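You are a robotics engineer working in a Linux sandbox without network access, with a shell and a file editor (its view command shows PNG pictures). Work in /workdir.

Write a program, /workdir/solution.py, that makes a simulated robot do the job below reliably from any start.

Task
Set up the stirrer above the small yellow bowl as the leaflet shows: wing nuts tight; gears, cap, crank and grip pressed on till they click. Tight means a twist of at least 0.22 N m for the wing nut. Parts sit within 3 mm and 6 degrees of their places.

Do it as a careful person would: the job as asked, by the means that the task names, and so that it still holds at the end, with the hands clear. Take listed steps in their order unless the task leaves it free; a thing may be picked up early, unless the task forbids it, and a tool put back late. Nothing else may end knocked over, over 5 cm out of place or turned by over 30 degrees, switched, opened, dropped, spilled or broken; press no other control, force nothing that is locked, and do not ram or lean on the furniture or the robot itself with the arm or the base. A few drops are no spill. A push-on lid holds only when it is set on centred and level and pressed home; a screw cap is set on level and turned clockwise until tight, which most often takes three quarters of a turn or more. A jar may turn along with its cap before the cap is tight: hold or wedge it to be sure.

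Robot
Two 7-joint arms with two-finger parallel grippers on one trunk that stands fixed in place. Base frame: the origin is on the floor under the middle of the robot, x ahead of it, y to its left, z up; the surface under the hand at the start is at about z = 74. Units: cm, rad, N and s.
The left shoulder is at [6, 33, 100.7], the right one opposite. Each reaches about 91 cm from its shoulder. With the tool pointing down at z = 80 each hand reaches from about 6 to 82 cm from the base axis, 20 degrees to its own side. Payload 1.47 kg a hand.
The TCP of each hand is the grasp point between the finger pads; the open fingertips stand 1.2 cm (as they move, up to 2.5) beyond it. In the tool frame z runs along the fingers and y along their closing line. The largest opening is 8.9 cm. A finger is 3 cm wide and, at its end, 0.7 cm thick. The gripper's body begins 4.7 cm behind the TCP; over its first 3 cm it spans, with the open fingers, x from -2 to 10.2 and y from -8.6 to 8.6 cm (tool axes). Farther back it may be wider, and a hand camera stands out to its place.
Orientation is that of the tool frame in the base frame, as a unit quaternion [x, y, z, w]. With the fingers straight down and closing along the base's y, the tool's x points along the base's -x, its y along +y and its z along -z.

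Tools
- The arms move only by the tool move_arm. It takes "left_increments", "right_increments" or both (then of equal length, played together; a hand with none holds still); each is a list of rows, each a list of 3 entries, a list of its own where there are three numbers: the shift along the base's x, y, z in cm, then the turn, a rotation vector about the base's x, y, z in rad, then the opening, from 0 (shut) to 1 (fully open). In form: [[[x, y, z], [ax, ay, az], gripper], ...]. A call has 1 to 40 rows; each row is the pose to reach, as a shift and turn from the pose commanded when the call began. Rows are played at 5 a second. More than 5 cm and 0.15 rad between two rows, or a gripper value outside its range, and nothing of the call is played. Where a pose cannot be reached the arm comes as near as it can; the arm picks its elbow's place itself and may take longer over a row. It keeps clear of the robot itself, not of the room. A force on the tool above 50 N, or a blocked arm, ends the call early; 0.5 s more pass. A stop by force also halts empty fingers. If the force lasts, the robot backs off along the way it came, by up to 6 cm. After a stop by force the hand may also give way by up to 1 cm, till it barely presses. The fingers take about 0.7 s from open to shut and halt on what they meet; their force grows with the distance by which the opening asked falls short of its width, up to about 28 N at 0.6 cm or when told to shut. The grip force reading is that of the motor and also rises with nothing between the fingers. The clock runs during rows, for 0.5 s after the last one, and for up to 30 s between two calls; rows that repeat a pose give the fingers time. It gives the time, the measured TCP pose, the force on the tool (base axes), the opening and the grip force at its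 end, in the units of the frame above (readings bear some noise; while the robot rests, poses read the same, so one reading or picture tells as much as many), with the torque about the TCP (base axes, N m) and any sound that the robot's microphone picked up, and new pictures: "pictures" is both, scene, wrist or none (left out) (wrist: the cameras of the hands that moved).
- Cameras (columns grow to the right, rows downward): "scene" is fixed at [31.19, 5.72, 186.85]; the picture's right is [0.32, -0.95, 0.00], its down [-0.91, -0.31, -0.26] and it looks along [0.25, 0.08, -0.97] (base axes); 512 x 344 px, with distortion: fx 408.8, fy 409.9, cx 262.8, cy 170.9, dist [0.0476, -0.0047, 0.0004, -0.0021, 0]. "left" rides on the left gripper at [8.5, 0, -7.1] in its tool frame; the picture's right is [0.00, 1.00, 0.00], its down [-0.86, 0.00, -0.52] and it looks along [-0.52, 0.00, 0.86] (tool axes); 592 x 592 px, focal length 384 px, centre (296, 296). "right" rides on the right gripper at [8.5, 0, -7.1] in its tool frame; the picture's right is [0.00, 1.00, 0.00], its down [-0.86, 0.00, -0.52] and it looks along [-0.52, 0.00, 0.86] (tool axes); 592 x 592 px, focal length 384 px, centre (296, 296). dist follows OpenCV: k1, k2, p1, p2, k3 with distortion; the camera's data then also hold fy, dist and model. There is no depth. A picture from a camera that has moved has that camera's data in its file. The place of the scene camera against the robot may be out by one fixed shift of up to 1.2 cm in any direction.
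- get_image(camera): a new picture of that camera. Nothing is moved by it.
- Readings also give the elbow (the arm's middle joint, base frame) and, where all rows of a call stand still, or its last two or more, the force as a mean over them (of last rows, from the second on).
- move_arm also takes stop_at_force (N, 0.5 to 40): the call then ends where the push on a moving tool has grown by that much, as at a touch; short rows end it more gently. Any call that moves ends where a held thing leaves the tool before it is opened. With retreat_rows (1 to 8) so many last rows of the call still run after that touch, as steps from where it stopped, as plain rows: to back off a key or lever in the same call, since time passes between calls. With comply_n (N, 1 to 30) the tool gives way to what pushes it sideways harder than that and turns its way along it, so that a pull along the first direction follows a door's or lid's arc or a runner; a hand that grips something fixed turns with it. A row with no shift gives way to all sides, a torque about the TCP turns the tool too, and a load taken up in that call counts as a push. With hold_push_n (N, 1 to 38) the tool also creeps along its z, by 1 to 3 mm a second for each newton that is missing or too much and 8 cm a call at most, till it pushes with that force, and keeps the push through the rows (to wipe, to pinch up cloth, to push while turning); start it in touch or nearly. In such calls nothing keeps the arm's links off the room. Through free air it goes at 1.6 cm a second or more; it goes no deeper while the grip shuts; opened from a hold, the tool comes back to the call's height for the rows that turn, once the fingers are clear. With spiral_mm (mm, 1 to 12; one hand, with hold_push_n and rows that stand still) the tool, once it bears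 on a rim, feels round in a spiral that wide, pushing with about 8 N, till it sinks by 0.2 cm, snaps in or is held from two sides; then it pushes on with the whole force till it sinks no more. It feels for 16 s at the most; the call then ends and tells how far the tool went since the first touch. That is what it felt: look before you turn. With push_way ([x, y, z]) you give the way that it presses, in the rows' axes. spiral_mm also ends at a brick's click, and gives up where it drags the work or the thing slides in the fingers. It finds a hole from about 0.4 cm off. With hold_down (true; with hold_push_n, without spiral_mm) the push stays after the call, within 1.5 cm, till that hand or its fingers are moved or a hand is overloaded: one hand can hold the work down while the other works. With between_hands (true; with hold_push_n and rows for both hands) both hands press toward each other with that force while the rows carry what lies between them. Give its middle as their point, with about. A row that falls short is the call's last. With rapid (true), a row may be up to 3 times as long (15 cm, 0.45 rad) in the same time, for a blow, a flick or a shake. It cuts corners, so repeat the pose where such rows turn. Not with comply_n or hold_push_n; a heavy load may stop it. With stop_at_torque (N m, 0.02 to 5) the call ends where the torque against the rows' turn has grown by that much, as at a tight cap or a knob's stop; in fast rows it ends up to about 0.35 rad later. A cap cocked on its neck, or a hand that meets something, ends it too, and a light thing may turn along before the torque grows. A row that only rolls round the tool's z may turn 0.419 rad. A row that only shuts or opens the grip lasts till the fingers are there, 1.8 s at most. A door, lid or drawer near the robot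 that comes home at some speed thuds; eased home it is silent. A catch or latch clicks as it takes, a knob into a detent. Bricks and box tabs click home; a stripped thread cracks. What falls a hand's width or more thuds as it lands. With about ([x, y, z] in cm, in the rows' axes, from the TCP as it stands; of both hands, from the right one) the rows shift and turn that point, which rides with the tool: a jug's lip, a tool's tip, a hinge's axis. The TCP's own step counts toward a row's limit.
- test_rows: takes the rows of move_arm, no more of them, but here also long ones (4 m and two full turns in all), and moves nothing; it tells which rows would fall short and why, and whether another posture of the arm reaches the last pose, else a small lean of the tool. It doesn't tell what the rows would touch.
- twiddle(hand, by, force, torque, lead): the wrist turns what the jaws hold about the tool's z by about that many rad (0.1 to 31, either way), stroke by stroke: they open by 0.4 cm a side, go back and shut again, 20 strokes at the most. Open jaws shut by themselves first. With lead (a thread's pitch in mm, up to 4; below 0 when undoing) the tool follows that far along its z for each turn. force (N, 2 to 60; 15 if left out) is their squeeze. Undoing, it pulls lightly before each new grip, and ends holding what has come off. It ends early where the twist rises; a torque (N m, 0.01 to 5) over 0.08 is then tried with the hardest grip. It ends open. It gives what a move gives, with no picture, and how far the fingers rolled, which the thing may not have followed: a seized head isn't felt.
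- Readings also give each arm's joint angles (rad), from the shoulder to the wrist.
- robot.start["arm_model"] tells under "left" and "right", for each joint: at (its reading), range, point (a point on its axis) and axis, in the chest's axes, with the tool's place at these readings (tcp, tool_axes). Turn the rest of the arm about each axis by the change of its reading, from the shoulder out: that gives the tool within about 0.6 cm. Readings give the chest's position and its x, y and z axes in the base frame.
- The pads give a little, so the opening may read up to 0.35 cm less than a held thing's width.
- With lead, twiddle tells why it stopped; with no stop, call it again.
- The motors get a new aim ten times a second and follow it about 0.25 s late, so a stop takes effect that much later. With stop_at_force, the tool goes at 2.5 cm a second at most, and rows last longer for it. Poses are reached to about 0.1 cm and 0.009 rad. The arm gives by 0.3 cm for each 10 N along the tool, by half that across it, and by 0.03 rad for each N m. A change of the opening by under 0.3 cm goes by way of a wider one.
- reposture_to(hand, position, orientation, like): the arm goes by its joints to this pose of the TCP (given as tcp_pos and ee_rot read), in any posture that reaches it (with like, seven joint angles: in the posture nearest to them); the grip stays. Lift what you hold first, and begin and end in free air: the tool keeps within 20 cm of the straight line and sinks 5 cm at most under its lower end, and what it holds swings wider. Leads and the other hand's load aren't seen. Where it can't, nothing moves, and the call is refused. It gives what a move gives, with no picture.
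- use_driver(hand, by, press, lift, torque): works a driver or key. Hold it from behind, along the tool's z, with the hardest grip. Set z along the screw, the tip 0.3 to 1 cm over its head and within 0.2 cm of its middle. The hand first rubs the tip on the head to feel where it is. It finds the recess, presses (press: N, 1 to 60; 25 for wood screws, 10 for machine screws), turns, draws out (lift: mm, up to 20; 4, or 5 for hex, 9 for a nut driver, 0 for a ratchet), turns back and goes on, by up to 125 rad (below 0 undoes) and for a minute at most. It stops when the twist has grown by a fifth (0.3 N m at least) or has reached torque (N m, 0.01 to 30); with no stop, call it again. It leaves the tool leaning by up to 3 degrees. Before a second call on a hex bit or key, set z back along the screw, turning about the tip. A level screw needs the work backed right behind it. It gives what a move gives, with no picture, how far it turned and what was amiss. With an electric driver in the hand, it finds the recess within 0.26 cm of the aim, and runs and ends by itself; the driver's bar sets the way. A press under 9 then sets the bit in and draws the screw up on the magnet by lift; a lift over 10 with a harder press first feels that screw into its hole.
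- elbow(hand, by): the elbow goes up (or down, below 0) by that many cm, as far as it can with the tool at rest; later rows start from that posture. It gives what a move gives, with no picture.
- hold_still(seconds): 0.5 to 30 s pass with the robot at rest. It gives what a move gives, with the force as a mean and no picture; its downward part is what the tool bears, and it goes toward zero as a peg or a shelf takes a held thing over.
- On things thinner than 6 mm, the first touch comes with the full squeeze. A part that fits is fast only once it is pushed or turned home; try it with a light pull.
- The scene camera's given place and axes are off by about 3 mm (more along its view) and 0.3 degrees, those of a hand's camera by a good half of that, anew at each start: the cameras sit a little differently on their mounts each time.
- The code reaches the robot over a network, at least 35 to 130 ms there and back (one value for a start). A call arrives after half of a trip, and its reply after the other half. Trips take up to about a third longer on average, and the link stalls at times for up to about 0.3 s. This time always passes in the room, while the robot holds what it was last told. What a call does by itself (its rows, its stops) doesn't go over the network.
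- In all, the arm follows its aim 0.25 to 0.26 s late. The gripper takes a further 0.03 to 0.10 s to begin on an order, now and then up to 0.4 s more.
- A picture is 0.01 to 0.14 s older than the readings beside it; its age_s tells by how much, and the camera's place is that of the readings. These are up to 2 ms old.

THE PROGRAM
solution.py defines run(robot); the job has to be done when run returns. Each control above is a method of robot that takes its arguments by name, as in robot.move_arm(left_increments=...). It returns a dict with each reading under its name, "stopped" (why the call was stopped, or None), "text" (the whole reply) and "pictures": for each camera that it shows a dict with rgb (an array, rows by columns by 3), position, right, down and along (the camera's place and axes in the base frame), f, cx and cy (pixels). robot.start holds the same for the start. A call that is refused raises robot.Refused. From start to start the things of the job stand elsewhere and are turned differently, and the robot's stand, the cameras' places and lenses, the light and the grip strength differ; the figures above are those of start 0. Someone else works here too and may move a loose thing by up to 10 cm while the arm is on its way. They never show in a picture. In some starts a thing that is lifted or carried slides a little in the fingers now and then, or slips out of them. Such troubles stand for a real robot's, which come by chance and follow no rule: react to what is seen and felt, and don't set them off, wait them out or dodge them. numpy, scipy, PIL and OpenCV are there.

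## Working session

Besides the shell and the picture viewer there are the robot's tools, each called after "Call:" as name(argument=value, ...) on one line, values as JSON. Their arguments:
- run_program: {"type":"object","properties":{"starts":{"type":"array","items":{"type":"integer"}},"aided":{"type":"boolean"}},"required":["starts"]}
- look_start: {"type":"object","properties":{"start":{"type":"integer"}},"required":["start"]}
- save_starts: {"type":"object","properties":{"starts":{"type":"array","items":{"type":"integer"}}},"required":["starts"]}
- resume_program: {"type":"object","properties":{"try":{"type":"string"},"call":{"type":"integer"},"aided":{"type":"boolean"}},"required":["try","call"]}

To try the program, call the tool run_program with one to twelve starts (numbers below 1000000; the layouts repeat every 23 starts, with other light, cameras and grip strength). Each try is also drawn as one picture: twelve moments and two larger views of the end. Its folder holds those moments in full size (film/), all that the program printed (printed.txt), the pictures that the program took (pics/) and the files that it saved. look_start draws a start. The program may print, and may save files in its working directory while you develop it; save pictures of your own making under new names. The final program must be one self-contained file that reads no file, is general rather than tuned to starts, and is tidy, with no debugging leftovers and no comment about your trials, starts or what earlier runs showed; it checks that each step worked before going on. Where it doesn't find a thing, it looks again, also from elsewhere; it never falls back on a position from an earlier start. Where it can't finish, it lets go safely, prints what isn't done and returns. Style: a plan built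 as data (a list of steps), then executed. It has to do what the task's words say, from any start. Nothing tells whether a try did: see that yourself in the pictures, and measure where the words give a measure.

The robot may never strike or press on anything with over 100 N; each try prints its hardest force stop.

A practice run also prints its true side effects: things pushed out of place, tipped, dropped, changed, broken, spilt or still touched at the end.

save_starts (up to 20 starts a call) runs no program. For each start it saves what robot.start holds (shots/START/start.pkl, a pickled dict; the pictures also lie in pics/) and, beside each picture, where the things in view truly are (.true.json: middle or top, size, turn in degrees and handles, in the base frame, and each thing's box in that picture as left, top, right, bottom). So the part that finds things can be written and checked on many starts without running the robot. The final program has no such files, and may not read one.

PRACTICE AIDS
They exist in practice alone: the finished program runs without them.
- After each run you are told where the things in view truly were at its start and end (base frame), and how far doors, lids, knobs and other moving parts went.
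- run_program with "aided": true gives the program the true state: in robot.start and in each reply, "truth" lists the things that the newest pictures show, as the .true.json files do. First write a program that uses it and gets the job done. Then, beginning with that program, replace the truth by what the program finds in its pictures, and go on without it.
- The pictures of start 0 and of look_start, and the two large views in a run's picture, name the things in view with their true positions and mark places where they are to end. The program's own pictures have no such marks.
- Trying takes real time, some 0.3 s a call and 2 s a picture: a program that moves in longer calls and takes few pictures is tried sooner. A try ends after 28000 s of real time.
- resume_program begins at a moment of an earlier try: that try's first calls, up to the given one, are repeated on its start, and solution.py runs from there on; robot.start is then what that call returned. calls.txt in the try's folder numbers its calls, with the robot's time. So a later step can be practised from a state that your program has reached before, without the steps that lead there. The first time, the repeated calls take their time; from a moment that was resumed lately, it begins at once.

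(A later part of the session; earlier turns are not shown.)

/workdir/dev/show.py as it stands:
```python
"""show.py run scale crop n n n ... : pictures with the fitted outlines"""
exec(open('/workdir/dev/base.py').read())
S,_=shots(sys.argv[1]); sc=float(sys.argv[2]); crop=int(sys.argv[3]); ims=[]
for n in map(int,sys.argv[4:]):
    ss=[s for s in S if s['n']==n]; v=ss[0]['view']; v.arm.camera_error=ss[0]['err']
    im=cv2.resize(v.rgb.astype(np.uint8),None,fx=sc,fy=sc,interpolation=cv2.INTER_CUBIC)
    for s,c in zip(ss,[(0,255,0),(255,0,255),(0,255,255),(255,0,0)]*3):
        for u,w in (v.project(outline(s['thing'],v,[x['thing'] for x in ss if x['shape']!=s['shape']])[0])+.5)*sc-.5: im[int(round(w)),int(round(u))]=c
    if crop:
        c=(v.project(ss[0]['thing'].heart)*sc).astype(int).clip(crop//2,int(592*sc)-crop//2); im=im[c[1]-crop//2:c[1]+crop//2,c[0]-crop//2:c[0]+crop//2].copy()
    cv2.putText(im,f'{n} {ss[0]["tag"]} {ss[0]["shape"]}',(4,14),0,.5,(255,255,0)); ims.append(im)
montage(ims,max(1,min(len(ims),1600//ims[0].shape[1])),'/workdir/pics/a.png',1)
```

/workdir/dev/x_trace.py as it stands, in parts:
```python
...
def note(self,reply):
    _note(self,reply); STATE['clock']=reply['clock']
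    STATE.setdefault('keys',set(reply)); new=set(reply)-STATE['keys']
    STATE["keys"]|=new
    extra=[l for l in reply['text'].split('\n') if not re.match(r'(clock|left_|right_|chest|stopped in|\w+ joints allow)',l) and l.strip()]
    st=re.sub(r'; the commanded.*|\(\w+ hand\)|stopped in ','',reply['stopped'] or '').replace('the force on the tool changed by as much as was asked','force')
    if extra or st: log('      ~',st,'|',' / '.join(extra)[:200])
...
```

View /workdir/runs/013_start4/film.png

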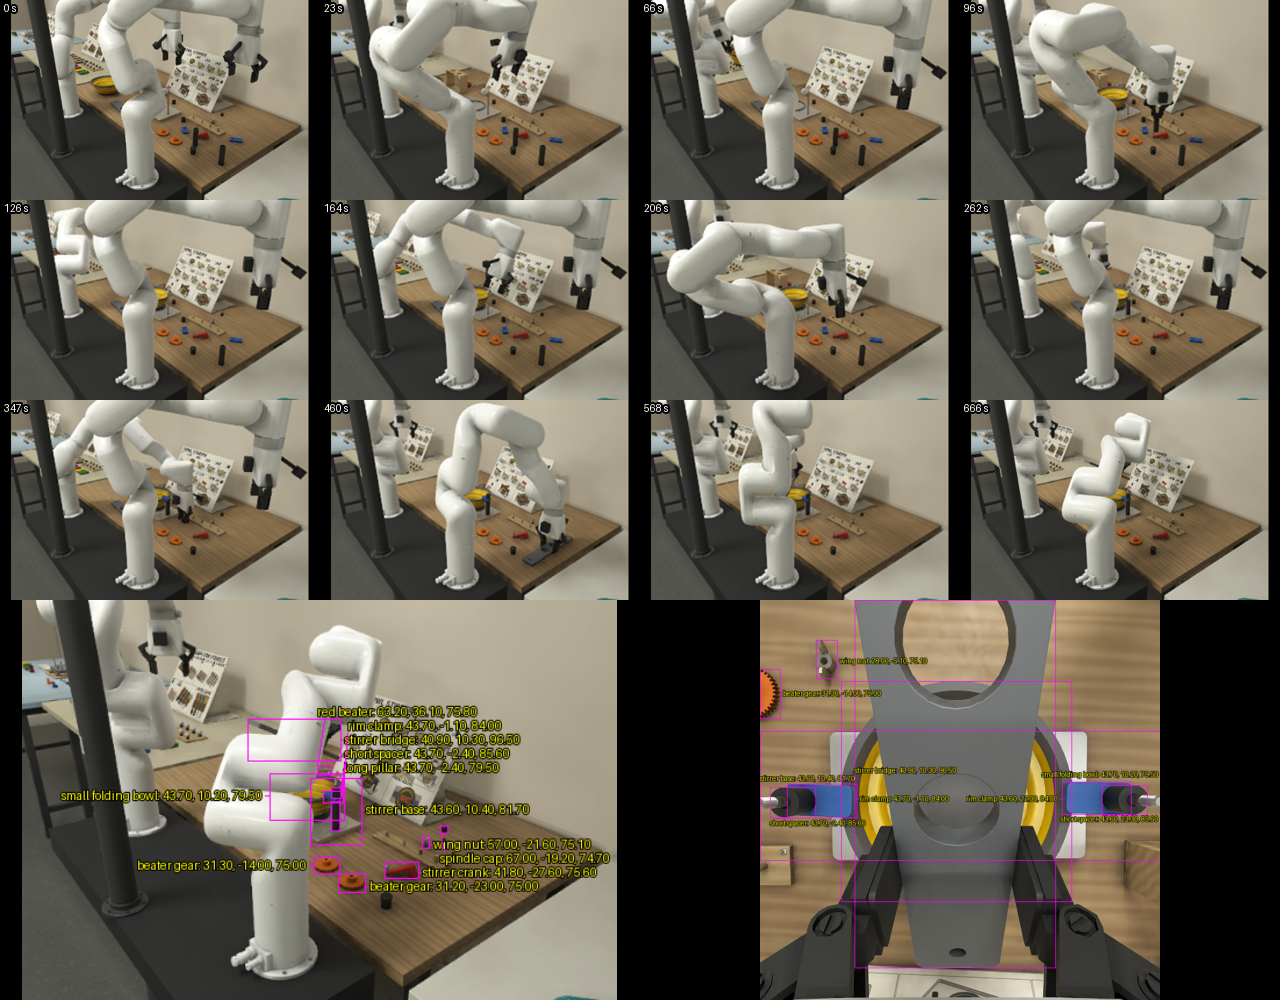

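```bash
cd /workdir; cut -c1-170 runs/013_start4/log.txt | sed -n '150,200p'; echo; head -3 runs/013_start4/calls.txt | cut -c1-300; awk '$0 ~ /^ *(22[5-9]|23[0-9]) /' runs/013_start4/calls.txt | cut -c1-260
```

```text
  451    route 0.2 bridge right direct=True hold 0 cost 0.09 steep 0.00 open 7.2 at [44.9 -41.4 74.0]
  455    hover bridge d[-0.06 -0.03 -0.00][-0.0 -0.0 -0.0] edge 0.75 #37
  460    closed bridge w 5.21 F[0.1 0.2 0.2] T[0.03 -0.01 -0.02] j7 -0.27
  460    anchor bridge d[0.02 -0.08 0.01][0.0 0.0 -0.1] edge 0.81 #38
  466    held bridge d[-0.06 -0.03 -0.02][-0.0 0.1 0.3] edge 0.70 #39
  466    standing 0.01 bridge w 5.21 F[0.2 0.1 -1.9] T[0.02 -0.05 -0.01] j7 -0.71
  472 search 21 
  472 !! the base is not in sight
  481    held bridge d[0.04 -0.03 0.03][0.0 -0.0 -0.2] edge 0.72 #40
  484       ~ row 7 : force | 
  484    down bridge d[0.04 -0.04 0.01][-0.2 -0.1 0.1] w 5.21 F[0.1 -0.5 -2.5] T[-0.03 -0.02 -0.04] j7 -0.26
  488    route 0.1 bridge right direct=True hold 0 cost 0.01 steep 0.00 open 7.2 at [44.0 -42.0 74.0]
  489    hover bridge d[0.05 -0.07 -0.01][-0.0 -0.0 -0.4] edge 0.78 #41
  495    closed bridge w 5.21 F[0.2 -0.0 0.3] T[0.03 -0.13 -0.04] j7 -0.23
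  495    anchor bridge d[-0.03 -0.06 0.01][0.1 0.1 0.0] edge 0.78 #42
  499       ~  | heard: thud
  500       ~ stopped : the held thing left the tool | stopped (right hand): the held thing left the tool; the commanded pose is now the measured one
  500 !! the bridge slipped out
  505 search 20 
  505    route 0.3 bridge right direct=True hold 0 cost 0.09 steep 0.00 open 7.2 at [44.3 -42.0 74.0]
  510    hover bridge d[-0.04 -0.03 -0.00][-0.0 -0.0 -0.0] edge 0.77 #43
  516    closed bridge w 5.26 F[0.0 0.1 0.5] T[-0.04 0.03 0.01] j7 -0.24
  516    anchor bridge d[0.18 -0.05 0.00][0.0 -0.1 -1.6] edge 0.40 #44
  523    held bridge d[0.06 -0.06 -0.01][-2.7 -0.2 0.7] edge 0.36 #45
  523    standing 0.01 bridge w 5.23 F[0.1 0.0 -2.2] T[-0.09 0.00 -0.04] j7 2.40
  531 search 21 
  531 !! the base is not in sight
  539    held bridge d[-0.07 -0.07 -0.00][0.0 -4.5 0.4] edge 0.36 #46
  542       ~ row 8 : force | 
  542    down bridge d[0.12 -0.05 0.04][0.0 -0.1 0.1] w 5.20 F[0.0 0.6 -0.9] T[0.00 -0.16 -0.04] j7 -0.20
  546    route 0.2 bridge right direct=True hold 0 cost 0.01 steep 0.00 open 7.2 at [44.0 -42.0 74.0]
  547    hover bridge d[0.19 -0.02 -0.00][-0.0 -0.0 0.1] edge 0.47 #47
  553    closed bridge w 5.21 F[-0.0 -0.0 0.3] T[-0.01 -0.19 -0.03] j7 -0.25
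  553    anchor bridge d[0.03 -0.05 -0.00][0.1 -0.1 -0.2] edge 0.41 #48
  561    held bridge d[0.05 -0.03 0.01][-0.1 0.0 0.1] edge 0.39 #49
  561    standing 0.01 bridge w 5.21 F[0.3 -0.1 -1.9] T[-0.09 -0.01 0.00] j7 2.41
  568 search 21 
  568 !! the base is not in sight
  576       ~ row 3 : the held thing left the tool | 
  576 !! the bridge slipped out
  581 search 20 
  581    route 0.3 bridge right direct=True hold 0 cost 0.09 steep 0.00 open 7.2 at [38.4 -42.0 74.0]
  586    hover bridge d[-0.04 -0.04 -0.00][-0.0 -0.0 -0.0] edge 0.79 #50
  591    closed bridge w 5.21 F[-0.0 0.2 0.3] T[0.07 -0.24 0.02] j7 -0.23
  591    anchor bridge d[-0.03 -0.06 0.01][0.0 -0.0 0.0] edge 0.82 #51
  598    held bridge d[0.08 -0.07 0.00][-0.0 0.1 -0.0] edge 0.65 #52
  598    standing 0.02 bridge w 5.21 F[0.1 -0.2 -2.3] T[-0.01 0.00 -0.03] j7 2.41
  605 search 21 
  605 !! the base is not in sight
  611    held bridge d[-0.01 0.04 0.06][0.1 0.1 0.0] edge 0.70 #53
  615       ~ row 8 : force | 

1 1.2 s move_arm
2 2.0 s move_arm
3 5.9 s reposture_to
225 423.6 s get_image
226 425.5 s move_arm
227 427.0 s move_arm
228 428.2 s reposture_to
229 428.3 s get_image
230 429.6 s move_arm
231 431.5 s reposture_to
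232 431.6 s get_image
233 433.3 s move_arm
234 435.9 s reposture_to
235 437.3 s move_arm
236 437.4 s get_image
237 440.1 s move_arm
238 445.0 s reposture_to
239 446.2 s move_arm
```

```bash
cd /workdir; cut -c1-170 runs/013_start11/log.txt | head -120 | sed 's/ T\[[^]]*\]//'
```

```text
   34 survey 21 ['[0.20 -0.06 0.08][-0.0 0.1 -0.0]', '[0.07 0.09 -0.11][-0.0 0.1 -0.1]']
   34 == cp00 call 22 bowl
   34    route 0.8 bowl left direct=True hold 1 cost 0.38 steep 0.30 open 3.3 at [39.4 50.0 74.0]
   60    hover bowl d[-0.01 -0.01 -0.00][0.1 -0.0 -0.0] edge 0.69 #1
   66    closed bowl w 1.31 F[0.0 -0.1 0.3] j7 -0.20
   66    anchor bowl d[0.03 0.10 -0.00][0.1 0.3 -0.0] edge 0.74 #2
   72       ~ stopped : the force on the tool passed its limit at 50 N (the readings are from after the stop) | stops so far: 1, the hardest at 50 N / stopped (left hand)
   72 !! the left arm was stopped: stopped (left hand): the force on the tool passed its limit at 50 N (the readings are from after the stop); the commanded pose is now t
   73       ~  | stops so far: 1, the hardest at 50 N
   76       ~  | stops so far: 1, the hardest at 50 N
   77       ~  | stops so far: 1, the hardest at 50 N
   77    held bowl d[0.01 -0.08 -0.21][0.2 -0.3 0.0] edge 0.13 #3
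   80       ~  | stops so far: 1, the hardest at 50 N
   82       ~ row 8 : force | stops so far: 1, the hardest at 50 N
   82    down bowl d[0.09 -0.14 -0.01][-0.3 -0.4 -0.2] w 1.30 F[0.4 -0.2 0.3] j7 0.03
   83       ~  | stops so far: 1, the hardest at 50 N
   84       ~  | stops so far: 1, the hardest at 50 N
   85       ~  | stops so far: 1, the hardest at 50 N
   85    route 0.8 bowl left direct=True hold 1 cost 0.36 steep 0.30 open 3.3 at [38.0 66.0 74.0]
   90       ~  | stops so far: 1, the hardest at 50 N
   90    hover bowl d[0.11 0.15 0.00][-0.0 -0.0 0.0] edge 0.69 #4
   91       ~  | stops so far: 1, the hardest at 50 N
   92       ~  | stops so far: 1, the hardest at 50 N
   94       ~  | stops so far: 1, the hardest at 50 N
   95       ~  | stops so far: 1, the hardest at 50 N
   95    closed bowl w 1.23 F[-0.2 0.0 0.7] j7 0.03
   95    anchor bowl d[-0.01 0.22 0.03][0.9 -0.2 0.0] edge 0.54 #5
   98       ~  | stops so far: 1, the hardest at 50 N
   99       ~  | stops so far: 1, the hardest at 50 N
  102       ~  | stops so far: 1, the hardest at 50 N
  103       ~  | stops so far: 1, the hardest at 50 N
  103    held bowl d[0.09 0.55 0.31][2.5 1.0 -0.0] edge 0.10 #6
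  103    standing 0.07 bowl w 1.16 F[0.2 -0.4 -2.1] j7 0.39
  105       ~  | stops so far: 1, the hardest at 50 N
  107       ~  | stops so far: 1, the hardest at 50 N
  108       ~  | stops so far: 1, the hardest at 50 N
  110       ~  | stops so far: 1, the hardest at 50 N
  110 search 21 
  114       ~  | stops so far: 1, the hardest at 50 N
  115       ~  | stops so far: 1, the hardest at 50 N
  115    held bowl d[0.05 -0.31 -0.22][-0.9 -1.3 -0.0] edge 0.11 #7
  115    carrier tips d[-0.03 -0.00 -0.00][0.0 -0.0 0.0] edge 0.28 #7
  116       ~  | stops so far: 1, the hardest at 50 N
  118       ~  | stops so far: 1, the hardest at 50 N
  118    above bowl d[0.02 -0.02 -0.01][0.1 0.1 -0.0] w 1.08 F[-0.3 0.8 -0.5] j7 1.19
  120       ~ row 9 : force | stops so far: 1, the hardest at 50 N
  120    sunk bowl d[0.15 -0.18 1.22][-0.3 -0.4 0.2] w 1.08 F[-0.7 0.2 0.1] j7 1.17
  122       ~ row 6 : force | stops so far: 1, the hardest at 50 N
  122    sunk bowl d[0.26 -0.14 0.96][-0.5 -0.7 0.4] w 1.08 F[-0.6 0.9 2.0] j7 1.15
  123       ~ row 5 : force | stops so far: 1, the hardest at 50 N
  123    sunk bowl d[0.16 -0.21 0.88][-0.4 -0.7 0.2] w 1.08 F[0.7 0.3 1.4] j7 1.16
  126       ~ row 3 : it sank and bears again, or is held from two sides | the left tool went since the first touch: [-0.03, 0.11, -0.53] / stops so far: 1, the hardest a
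  126    spiral bowl d[0.33 -0.05 0.50][-1.6 -1.5 1.2] w 1.08 F[0.0 1.8 4.7] j7 1.10
  128       ~ row 4 : force | stops so far: 1, the hardest at 50 N
  128    sunk bowl d[0.34 -0.07 0.57][-1.7 -1.8 1.1] w 1.08 F[-0.8 -0.2 0.6] j7 1.09
  145       ~  | the left tool went since the first touch: [-0.21, 0.2, -0.52] / stops so far: 1, the hardest at 50 N
  145    spiral bowl d[0.30 -0.06 0.38][-3.5 -2.6 1.2] w 1.08 F[-1.2 -0.1 6.3] j7 0.96
  146       ~ row 3 : force | stops so far: 1, the hardest at 50 N
  146    sunk bowl d[0.28 0.02 0.41][-3.2 -2.7 1.4] w 1.08 F[-0.4 -0.3 2.7] j7 0.98
  163       ~  | the left tool went since the first touch: [-0.05, -0.08, -0.07] / stops so far: 1, the hardest at 50 N
  163    spiral bowl d[0.32 0.11 0.28][-3.0 -2.6 2.6] w 1.09 F[-1.0 -0.3 6.4] j7 1.03
  164       ~ row 2 : force | stops so far: 1, the hardest at 50 N
  164    sunk bowl d[0.15 0.10 0.29][-2.9 -2.6 1.5] w 1.09 F[-1.5 -0.2 1.9] j7 1.00
  164 !! the bowl does not go on
  168       ~  | stops so far: 1, the hardest at 50 N
  171       ~  | stops so far: 1, the hardest at 50 N
  173       ~  | stops so far: 1, the hardest at 50 N
  173    held bowl d[0.03 -0.13 -0.14][0.3 -0.5 0.0] edge 0.15 #8
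  174       ~  | stops so far: 1, the hardest at 50 N
  177       ~ row 8 : force | stops so far: 1, the hardest at 50 N
  177    down bowl d[0.06 0.00 -0.34][0.2 -0.2 0.2] w 1.07 F[0.0 1.0 0.5] j7 0.01
  178       ~  | stops so far: 1, the hardest at 50 N
  179       ~  | stops so far: 1, the hardest at 50 N
  181       ~  | stops so far: 1, the hardest at 50 N
  181    route 0.8 bowl left direct=True hold 1 cost 0.36 steep 0.30 open 3.3 at [38.0 66.0 74.0]
  185       ~  | stops so far: 1, the hardest at 50 N
  185    hover bowl d[0.15 0.24 0.00][0.2 0.1 0.0] edge 0.60 #9
  186       ~  | stops so far: 1, the hardest at 50 N
  187       ~  | stops so far: 1, the hardest at 50 N
  190       ~  | stops so far: 1, the hardest at 50 N
  191       ~  | stops so far: 1, the hardest at 50 N
  191    closed bowl w 1.05 F[0.3 0.1 0.2] j7 0.07
  191    anchor bowl d[-0.06 0.00 0.01][-0.1 0.1 0.0] edge 0.73 #10
  193       ~  | stops so far: 1, the hardest at 50 N
  195       ~  | stops so far: 1, the hardest at 50 N
  197       ~  | stops so far: 1, the hardest at 50 N
  198       ~  | stops so far: 1, the hardest at 50 N
  198    held bowl d[0.08 0.09 -0.00][0.9 -0.1 -0.0] edge 0.13 #11
  198    standing 0.12 bowl w 1.07 F[-0.2 0.6 -1.3] j7 -0.59
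  200       ~  | stops so far: 1, the hardest at 50 N
  202       ~  | stops so far: 1, the hardest at 50 N
  203       ~  | stops so far: 1, the hardest at 50 N
  205       ~  | stops so far: 1, the hardest at 50 N
  208       ~  | stops so far: 1, the hardest at 50 N
  210       ~  | stops so far: 1, the hardest at 50 N
  210 search 21 
  210 !! the base is not in sight
  211       ~  | stops so far: 1, the hardest at 50 N
  215       ~  | stops so far: 1, the hardest at 50 N
  217       ~  | stops so far: 1, the hardest at 50 N
  217    held bowl d[-0.16 0.07 -0.06][-0.4 1.4 0.0] edge 0.14 #12
  218       ~  | stops so far: 1, the hardest at 50 N
  220       ~ row 4 : force | stops so far: 1, the hardest at 50 N
  220    down bowl d[-0.00 -0.14 0.68][-0.2 0.4 -0.3] w 1.05 F[-0.1 0.1 -0.7] j7 -0.00
  221       ~  | stops so far: 1, the hardest at 50 N
  222       ~  | stops so far: 1, the hardest at 50 N
  224       ~  | stops so far: 1, the hardest at 50 N
  224    route 0.8 bowl left direct=True hold 1 cost 0.36 steep 0.30 open 3.3 at [38.0 66.0 74.0]
  228       ~  | stops so far: 1, the hardest at 50 N
  228    hover bowl d[0.03 0.09 -0.00][0.1 0.1 0.0] edge 0.14 #13
  230       ~  | stops so far: 1, the hardest at 50 N
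  234       ~  | stops so far: 1, the hardest at 50 N
  234 search 20 
  234 !! the bowl is not where it was
  234    route 0.9 bowl left direct=True hold 1 cost 0.43 steep 0.30 open 3.3 at [38.3 66.9 74.0]
  241       ~  | stops so far: 1, the hardest at 50 N
  241    hover bowl d[-0.01 0.01 0.01][0.1 -0.1 -0.0] edge 0.70 #14
  242       ~  | stops so far: 1, the hardest at 50 N
  243       ~  | stops so far: 1, the hardest at 50 N
  245       ~  | stops so far: 1, the hardest at 50 N
```

View /workdir/runs/013_start11/film.png

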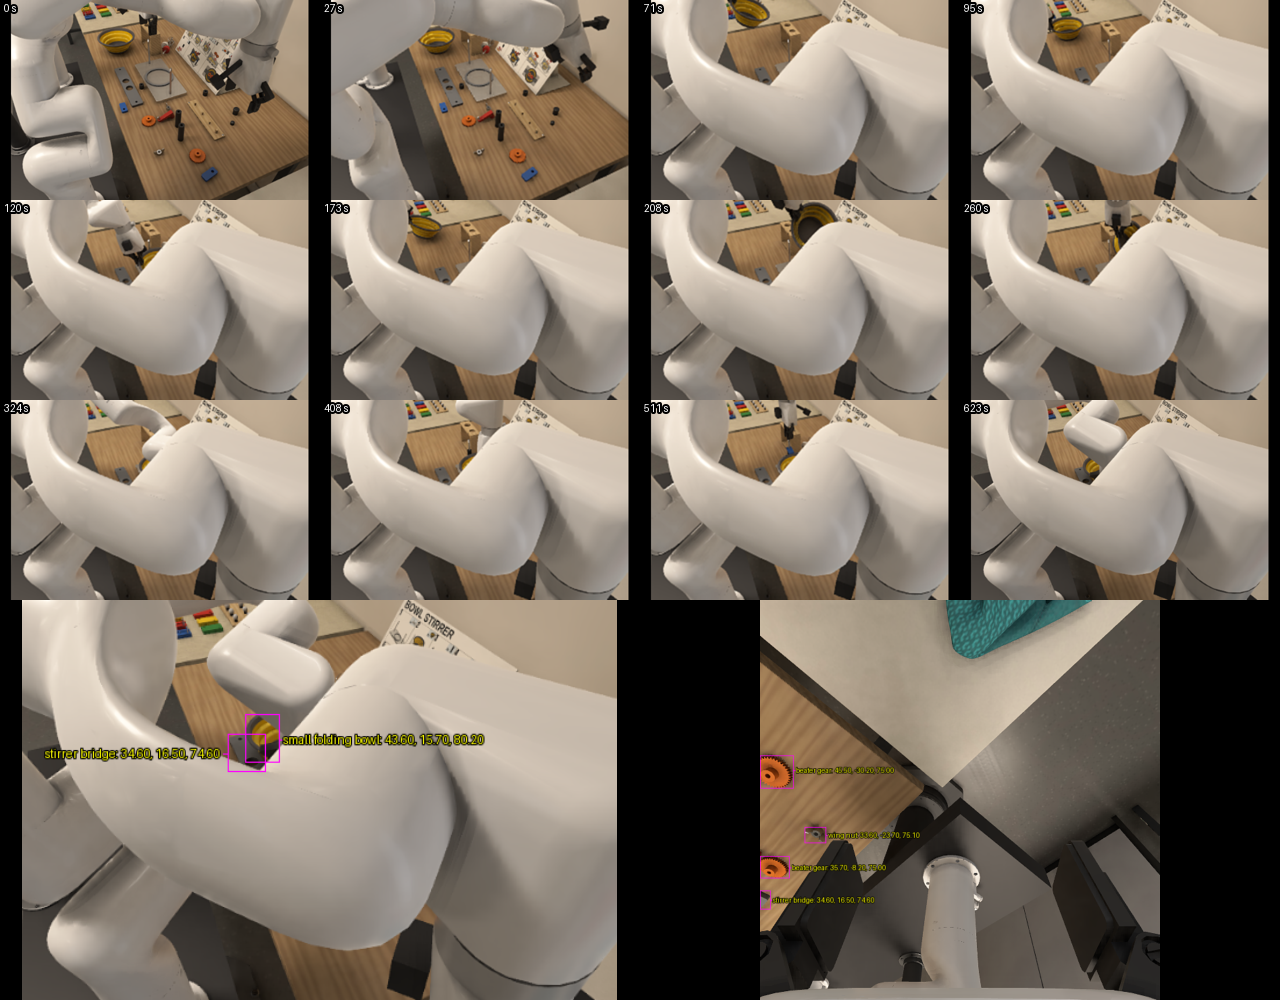

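```bash
cd /workdir; sed -n 22,40p runs/013_start11/calls.txt; python dev/show.py 013_start11 0.67 0 1 2 3 4 5 6 7 13; sed -i 's/stopped in|/stops so far|stopped in|/' dev/x_trace.py
```

```text
22 33.6 s get_image
23 58.9 s reposture_to
24 60.4 s reposture_to
25 60.5 s get_image
26 61.8 s move_arm
27 62.8 s move_arm
28 65.1 s move_arm
29 66.3 s move_arm
30 66.5 s get_image
31 68.4 s move_arm
32 70.5 s move_arm
33 72.1 s reposture_to
34 73.1 s move_arm
35 76.0 s reposture_to
36 77.4 s move_arm
37 77.5 s get_image
38 79.5 s move_arm
39 81.7 s move_arm
40 82.7 s move_arm
```

View /workdir/pics/a.png

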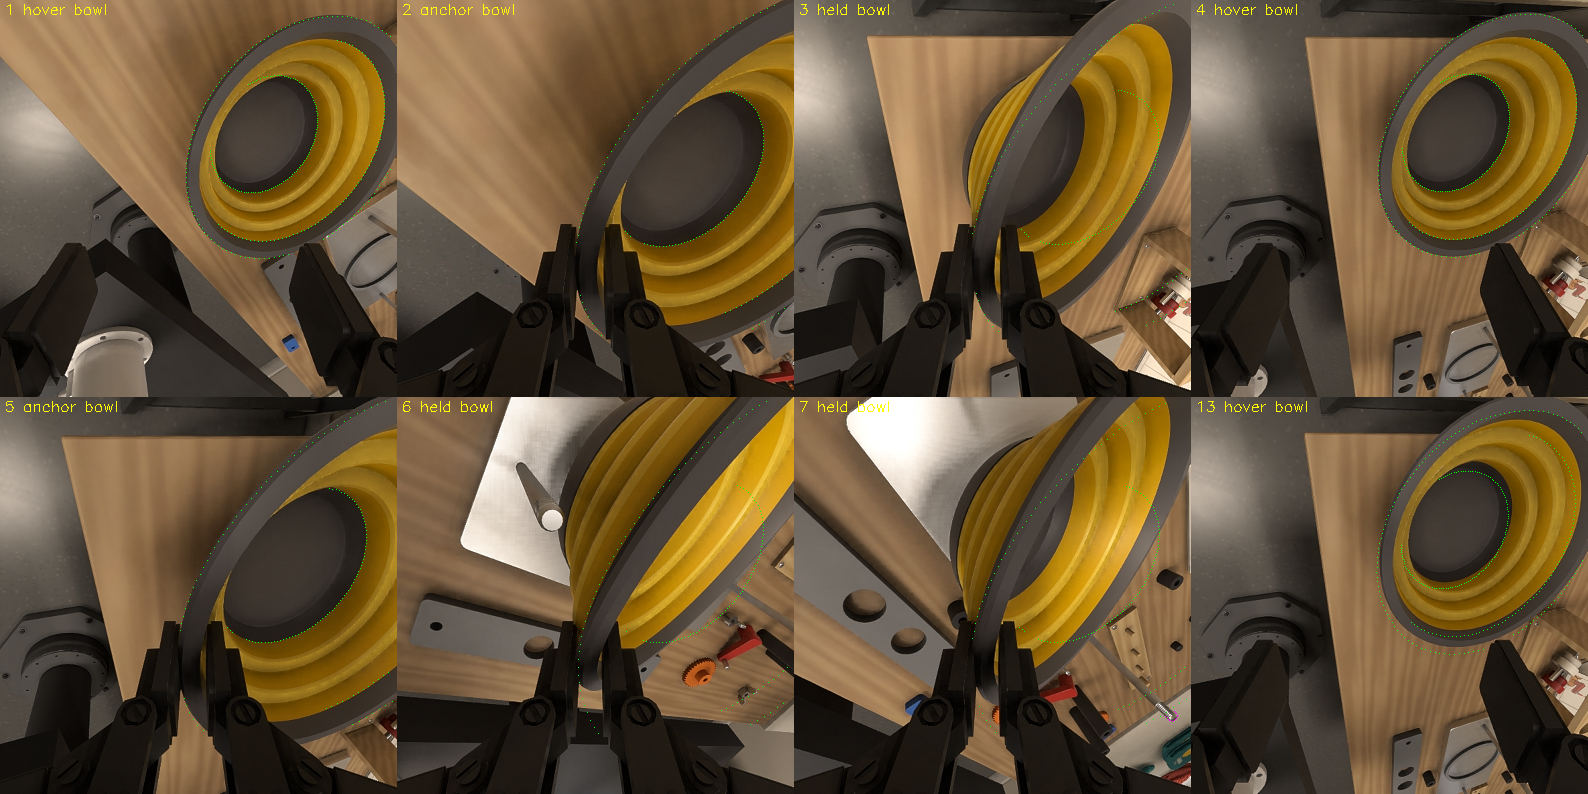

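```bash
cd /workdir; grep -v 'stops so far: 1, the hardest at 50 N$' runs/013_start11/log.txt | cut -c1-150 | sed 's/ T\[[^]]*\]//' | awk '$1>245' | head -64; ls runs/013_start11/film; echo; grep -n -B3 -A3 'slipped' runs/013_start7/log.txt | cut -c1-150 | head -40
```

```text
  247    closed bowl w 1.30 F[-0.1 0.2 -0.1] j7 0.85
  247    anchor bowl d[-0.01 -0.05 0.02][-0.1 0.5 0.0] edge 0.72 #15
  255    held bowl d[0.06 -0.19 0.01][-1.1 -1.2 -0.0] edge 0.08 #16
  255    standing 0.10 bowl w 1.15 F[-1.3 0.6 2.7] j7 0.77
  263 search 21 
  268    held bowl d[0.13 0.02 0.08][-0.7 -0.4 -0.0] edge 0.08 #17
  268    carrier tips d[0.00 0.00 0.00][0.0 0.0 0.0] edge 0.00 #17
  270    above bowl d[-0.09 -0.02 -0.11][0.1 0.7 -0.3] w 1.14 F[-0.3 0.4 -2.2] j7 1.28
  273    sunk bowl d[-0.01 -0.09 0.20][-0.2 0.0 -0.2] w 1.16 F[-0.9 -0.5 1.7] j7 1.26
  275    sunk bowl d[0.04 -0.09 0.22][-0.3 -0.3 -0.2] w 1.16 F[-0.6 -0.3 1.3] j7 1.26
  292    spiral bowl d[0.40 0.03 -0.69][-0.4 -1.2 1.8] w 1.27 F[-1.2 0.9 7.6] j7 1.31
  296    mounted bowl d[0.03 0.01 0.01][0.0 -0.2 0.0] edge 0.18 #18
  296    carrier tips d[0.00 0.00 0.00][0.0 0.0 0.0] edge 0.00 #18
  296 == cp01 call 148 left pillar
  296    route 0.1 pillar left direct=True hold 0 cost 0.06 steep 0.00 open 4.2 at [45.4 -14.8 74.0]
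  299    hover pillar d[-0.03 -0.01 0.00][-0.1 -0.0 0.0] edge 0.83 col 0.90 #19
  304    closed pillar w 2.05 F[0.2 0.1 0.0] j7 -0.04
  304    anchor pillar d[0.07 0.06 -0.00][0.4 -0.4 0.0] edge 0.82 col 0.89 #20
  306 !! the pillar slipped out
  312 search 20 
  312    route 0.2 pillar left direct=True hold 0 cost 0.06 steep 0.00 open 4.2 at [45.3 -15.0 74.0]
  317    hover pillar d[0.01 -0.06 0.00][-0.0 -0.0 0.0] edge 0.84 col 0.86 #21
  324    closed pillar w 2.17 F[0.3 0.3 0.3] j7 1.32
  324    anchor pillar d[-0.02 0.05 0.00][0.1 0.1 -0.0] edge 0.86 col 0.87 #22
  329    held pillar d[0.04 -0.02 -0.01][-0.1 0.1 0.0] edge 0.86 col 0.92 #23
  329    standing 0.39 pillar w 2.17 F[-0.6 -0.7 0.2] j7 1.70
  329    carrier tips d[-0.02 -0.04 0.00][0.0 -0.0 -0.0] edge 0.47 #23
  332    above pillar d[-0.04 -0.09 0.10][-0.3 0.1 -0.0] w 2.17 F[-0.4 0.2 -0.7] j7 1.69
  336    sunk pillar d[-0.02 0.04 12.57][-0.3 0.1 -0.0] w 2.17 F[0.5 0.0 0.5] j7 1.69
  337    sunk pillar d[-0.04 0.05 12.55][-0.3 0.1 -0.0] w 2.17 F[0.2 -0.9 0.0] j7 1.69
  346    spiral pillar d[-0.09 0.07 4.56][0.5 0.3 -0.0] w 2.17 F[0.1 -0.5 0.9] j7 1.70
  349    sunk pillar d[-0.16 0.07 0.93][0.6 0.3 0.1] w 2.17 F[1.2 0.5 -0.7] j7 1.70
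  353    mounted pillar d[-0.07 0.01 0.01][-0.0 -0.1 0.0] edge 0.74 col 0.80 #24
  353    carrier tips d[-0.02 0.02 -0.00][0.0 -0.0 0.0] edge 0.49 #24
  353 == cp02 call 181 right pillar
  353    route 0.2 pillar left direct=True hold 0 cost 0.14 steep 0.00 open 4.2 at [43.4 -21.1 74.0]
  356    hover pillar d[0.02 0.04 0.00][-0.1 -0.0 0.0] edge 0.82 col 0.89 #25
  361    closed pillar w 2.13 F[-0.1 0.2 1.2] j7 0.78
  361    anchor pillar d[0.05 0.04 -0.00][0.2 0.1 -0.0] edge 0.84 col 0.87 #26
  366       ~ stopped : the held thing left the tool | heard: thud / stops so far: 1, the hardest at 50 N / stopped (left hand): the held thing left t
  366 !! the pillar slipped out
  374 search 20 
  374    route 0.1 pillar left direct=True hold 0 cost 0.06 steep 0.00 open 4.2 at [47.7 -12.8 74.0]
  377    hover pillar d[0.03 -0.06 -0.00][-0.0 0.0 0.0] edge 0.83 col 0.89 #27
  383    closed pillar w 2.13 F[-0.1 0.2 -0.1] j7 1.10
  383    anchor pillar d[0.02 -0.08 0.00][-0.7 -0.2 0.0] edge 0.72 col 0.89 #28
  388    held pillar d[0.08 0.06 0.02][-0.1 -0.3 0.0] edge 0.88 col 0.93 #29
  388    standing 0.33 pillar w 2.13 F[0.2 -0.5 -0.2] j7 2.17
  388    carrier tips d[0.01 0.00 -0.00][-0.0 0.0 -0.0] edge 0.45 #29
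  391    above pillar d[0.05 0.07 -0.06][0.4 -0.1 -0.3] w 2.13 F[-0.6 -0.2 0.1] j7 2.17
  393    sunk pillar d[0.17 0.14 13.90][0.4 -0.1 -0.3] w 2.13 F[0.3 -0.1 0.2] j7 2.17
  395    sunk pillar d[0.13 0.15 13.90][0.4 -0.1 -0.3] w 2.13 F[-0.4 -0.4 0.4] j7 2.17
  408    spiral pillar d[0.08 -0.18 5.93][-0.7 -0.9 -0.7] w 2.05 F[-0.0 0.4 2.7] j7 2.16
  411    sunk pillar d[0.05 -0.16 0.99][-0.7 -0.9 -0.7] w 2.05 F[-1.1 0.7 -0.2] j7 2.16
  415    mounted pillar d[0.04 -0.01 0.01][0.0 -0.0 -0.0] edge 0.76 col 0.73 #30
  415    carrier tips d[0.01 0.01 -0.00][-0.0 0.0 0.0] edge 0.45 #30
  415 == cp03 call 216 left rim clamp
  415    route 0.3 rim clamp left direct=True hold 0 cost 0.28 steep 0.00 open 4.0 at [28.4 1.8 74.0]
  421    hover rim clamp d[0.10 0.02 -0.00][-0.0 -0.0 -0.6] edge 0.83 col 0.90 #31
  427    closed rim clamp w 2.60 F[-0.2 0.0 0.3] j7 -0.68
  427    anchor rim clamp d[0.01 0.03 -0.00][-0.1 0.0 -0.6] edge 0.83 col 0.97 #32
  434    held rim clamp d[0.02 0.05 -0.13][4.1 -0.0 0.3] edge 0.83 col 0.95 #33
  434    standing 0.40 rim clamp w 2.60 F[0.4 0.0 0.3] j7 1.72
  434    carrier tips d[-0.01 -0.01 -0.00][0.0 -0.0 -0.0] edge 0.49 #33
00_0s.png
01_27s.png
02_71s.png
03_95s.png
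04_120s.png
05_173s.png
06_208s.png
07_260s.png
08_324s.png
09_408s.png
10_511s.png
11_623s.png

112-  282    closed bridge w 5.20 F[-0.0 -0.0 0.5] T[0.11 -0.01 0.00] j7 -0.33
113-  282    anchor bridge d[-0.00 -0.01 -0.02][-0.0 -0.0 -0.3] edge 0.77 #30
114-  285       ~ row 6 : the held thing left the tool | 
115:  285 !! the bridge slipped out
116-  290 search 20 
117-  290    route 0.5 bridge left direct=True hold 2 cost 0.37 steep 0.00 open 7.2 at [32.9 14.0 74.0]
118-  298    hover bridge d[0.04 0.02 0.00][0.0 -0.0 0.0] edge 0.89 #31
--
134-  360 search 21 
135-  360 !! the base is not in sight
136-  366       ~ row 4 : the held thing left the tool | 
137:  366 !! the bridge slipped out
138-  372 search 20 
139-  372    route 0.2 bridge left direct=True hold 0 cost 0.07 steep 0.00 open 7.2 at [33.4 60.1 74.0]
140-  374    hover bridge d[-0.00 -0.04 -0.00][0.0 0.0 -0.0] edge 0.92 #38
--
185-  549    closed bridge w 5.20 F[0.0 -0.0 0.5] T[0.02 0.02 0.02] j7 0.80
186-  549    anchor bridge d[0.05 -0.05 -0.01][-0.0 0.0 -0.0] edge 0.81 #55
187-  555       ~ stopped : the held thing left the tool | heard: thud / stopped (left hand): the held thing left the tool; the commanded pose is now 
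188:  555 !! the bridge slipped out
189-  564 search 20 
190-  568 search 20 
191-  574 search 20 
```

```bash
cd /workdir; cut -c1-140 runs/013_start7/log.txt | sed 's/ T\[[^]]*\]//' | grep -E 'standing|carrier|spiral|sunk|mounted|held' | head -62; head -12 runs/013_start3/log.txt | cut -c1-150
```

```text
   70    held bowl d[0.06 0.10 0.10][-0.5 0.1 -0.0] edge 0.15 #3
   70    standing 0.31 bowl w 1.20 F[0.1 -0.2 -1.7] j7 0.11
   70    carrier tips d[-0.01 -0.05 -0.00][0.0 -0.0 -0.0] edge 0.55 #3
   75    sunk bowl d[0.10 0.08 0.13][-0.2 -0.2 0.1] w 1.20 F[-0.9 1.3 1.6] j7 0.01
   78    mounted bowl d[0.26 0.02 -0.01][-0.1 -0.3 -0.0] edge 0.65 #4
   78    carrier tips d[-0.00 -0.01 0.00][0.0 -0.0 -0.0] edge 0.50 #4
   94    held pillar d[-0.00 -0.00 0.07][0.3 0.3 0.0] edge 0.88 col 0.93 #7
   94    standing 0.35 pillar w 2.17 F[-0.2 -0.1 -1.0] j7 -1.40
   94    carrier tips d[-0.01 0.01 0.00][-0.0 -0.0 -0.0] edge 0.39 #7
  104    sunk pillar d[-0.01 0.04 0.91][0.2 0.1 0.0] w 2.17 F[0.3 -0.1 -0.3] j7 -1.38
  108    mounted pillar d[0.07 0.02 0.01][-0.0 0.0 0.0] edge 0.76 col 0.85 #8
  108    carrier tips d[0.00 0.02 0.00][-0.0 0.0 0.0] edge 0.46 #8
  121    held pillar d[0.01 0.00 0.02][0.2 0.0 0.0] edge 0.87 col 0.90 #11
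  121    standing 0.37 pillar w 2.25 F[0.3 -1.0 -0.3] j7 -0.65
  121    carrier tips d[0.00 0.02 0.00][-0.0 0.0 0.0] edge 0.49 #11
  126    sunk pillar d[0.10 -0.04 12.46][-0.0 0.0 -0.3] w 2.25 F[-0.2 0.0 -0.4] j7 -0.66
  132    sunk pillar d[0.04 -0.01 0.89][-0.1 -0.1 -0.3] w 2.25 F[-0.4 -0.5 0.2] j7 -0.65
  137    mounted pillar d[0.06 0.03 0.01][-0.0 -0.0 0.0] edge 0.77 col 0.78 #12
  137    carrier tips d[-0.00 0.02 -0.00][-0.0 -0.0 0.0] edge 0.56 #12
  153    held rim clamp d[0.02 0.03 -0.02][-0.2 0.0 0.1] edge 0.81 col 0.94 #15
  153    standing 0.28 rim clamp w 2.60 F[0.2 -0.9 0.1] j7 -1.41
  153    carrier tips d[0.00 0.00 0.00][0.0 0.0 0.0] edge 0.00 #15
  157    sunk rim clamp d[0.04 0.02 5.69][0.0 0.1 -0.2] w 2.60 F[0.0 -0.6 0.0] j7 -1.41
  160    sunk rim clamp d[0.04 0.10 4.39][0.0 -0.1 -0.2] w 2.60 F[0.1 0.2 0.9] j7 -1.41
  161    sunk rim clamp d[0.04 0.09 4.39][0.0 -0.1 -0.2] w 2.60 F[-0.3 0.5 0.5] j7 -1.41
  169       ~ row 3 : it sank and bears again, or is held from two sides | the left tool went since the first touch: [-0.15, -0.01, -4.42]
  169    spiral rim clamp d[-0.08 0.07 -0.02][-0.0 -0.3 -0.2] w 2.60 F[-0.8 0.0 4.5] j7 -1.40
  172    mounted rim clamp d[-0.04 0.04 0.00][0.0 -0.0 -0.5] edge 0.84 col 0.89 #16
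  172    carrier tips d[-0.01 -0.03 -0.00][0.0 -0.0 -0.0] edge 0.49 #16
  188    held rim clamp d[-0.00 -0.01 -0.05][0.0 0.0 -0.1] edge 0.74 col 0.94 #19
  188    standing 0.41 rim clamp w 2.62 F[0.3 -0.7 -0.4] j7 2.04
  188    carrier tips d[-0.02 -0.01 -0.00][0.0 -0.0 -0.0] edge 0.44 #19
  193    sunk rim clamp d[-0.03 -0.00 4.39][-0.1 0.2 0.0] w 2.62 F[0.2 1.7 -0.9] j7 2.00
  196    sunk rim clamp d[0.01 -0.01 -0.00][-0.0 -0.0 -0.0] w 2.62 F[0.7 1.5 3.1] j7 1.98
  200    mounted rim clamp d[-0.03 -0.08 -0.00][0.0 0.0 0.3] edge 0.80 col 0.72 #20
  200    carrier tips d[-0.02 -0.01 -0.00][-0.0 -0.0 -0.0] edge 0.52 #20
  220    held spacer d[0.09 -0.02 0.10][0.0 0.2 0.0] edge 0.84 col 0.91 #23
  220    standing 0.33 spacer w 2.20 F[0.6 0.2 0.0] j7 -0.08
  220    carrier tips d[0.03 0.01 -0.00][-0.0 0.0 0.0] edge 0.49 #23
  225    sunk spacer d[0.06 -0.06 4.67][0.0 0.1 -0.0] w 2.20 F[-1.2 1.0 -0.7] j7 -0.09
  228    sunk spacer d[-0.04 -0.07 3.39][0.0 0.1 -0.0] w 2.20 F[-0.7 0.6 0.1] j7 -0.08
  229    sunk spacer d[-0.00 -0.07 3.38][0.0 0.1 -0.0] w 2.20 F[-0.1 -0.6 1.4] j7 -0.08
  237       ~ row 3 : it sank and bears again, or is held from two sides | the left tool went since the first touch: [-0.04, 0.18, -3.43]
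  237    spiral spacer d[-0.02 0.05 -0.06][-0.6 -0.2 -0.0] w 2.20 F[-1.0 0.6 5.3] j7 -0.10
  240    mounted spacer d[0.03 0.06 -0.00][-0.1 0.0 0.0] edge 0.72 col 0.85 #24
  240    carrier tips d[0.01 -0.00 -0.00][-0.0 0.0 0.0] edge 0.56 #24
  254    held spacer d[-0.06 -0.02 0.04][0.2 -0.3 -0.0] edge 0.83 col 0.96 #27
  254    standing 0.35 spacer w 2.20 F[-0.5 -0.7 0.7] j7 0.10
  254    carrier tips d[-0.01 -0.02 0.00][0.0 -0.0 -0.0] edge 0.52 #27
  260    sunk spacer d[0.04 0.10 3.38][-0.2 0.0 -0.1] w 2.20 F[-1.3 -0.2 0.1] j7 0.11
  261    sunk spacer d[0.03 0.08 3.33][-0.2 0.0 -0.1] w 2.20 F[-1.1 -0.1 -0.1] j7 0.11
  269       ~ row 3 : it sank and bears again, or is held from two sides | the right tool went since the first touch: [-0.12, -0.15, 0.0]
  269    spiral spacer d[0.00 -0.06 -0.07][0.9 -0.9 0.2] w 2.20 F[-0.9 -0.9 5.2] j7 0.10
  273    mounted spacer d[0.01 -0.05 0.01][-0.0 -0.0 -0.0] edge 0.70 col 0.79 #28
  273    carrier tips d[0.01 0.01 -0.00][-0.0 0.0 0.0] edge 0.58 #28
  285       ~ row 6 : the held thing left the tool | 
  310    held bridge d[0.01 -0.06 0.06][-0.2 0.0 -0.1] edge 0.76 #33
  310    standing 0.00 bridge w 5.20 F[0.3 0.1 -1.5] j7 -1.03
  327    held bridge d[0.03 -0.03 -0.66][5.0 0.1 -0.1] edge 0.69 #34
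  348    held bridge d[0.03 0.02 0.02][0.2 0.1 -0.0] edge 0.77 #37
  348    standing 0.00 bridge w 5.21 F[0.2 -1.1 -2.8] j7 2.02
  366       ~ row 4 : the held thing left the tool | 
   29 survey 21 ['[-0.05 0.10 0.33][0.1 0.0 0.1]', '[-0.26 -0.05 0.18][0.1 0.1 -0.0]']
   29 == cp00 call 22 bowl
   29    route red beater left direct=False hold 2 cost 1.33 steep 0.52 open 6.0 at [51.4 38.0 75.9]
   57    hover red beater d[0.18 0.25 -0.27][0.8 -0.0 0.6] edge 0.55 col 0.90 #1
   62    closed red beater w 3.95 F[0.1 -0.0 0.2] T[-0.03 0.01 -0.01] j7 0.17
   62    anchor red beater d[-0.09 -0.02 0.17][-1.5 0.2 0.6] edge 0.49 col 0.86 #2
   68 !! the left arm cannot go there: it found no way there; nothing moved
   69 !! the left arm cannot go there: it found no way there; nothing moved
   70 !! the left arm cannot go there: it found no way there; nothing moved
   72 !! the left arm cannot go there: it found no way there; nothing moved
   73 !! the left arm cannot go there: it found no way there; nothing moved
   74 !! the left arm cannot go there: it found no way there; nothing moved
```

```bash
cd /workdir; python dev/show.py 013_start4 0.67 0 7 9 20 21 24 28 36 39
```

```text
(no output)
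```

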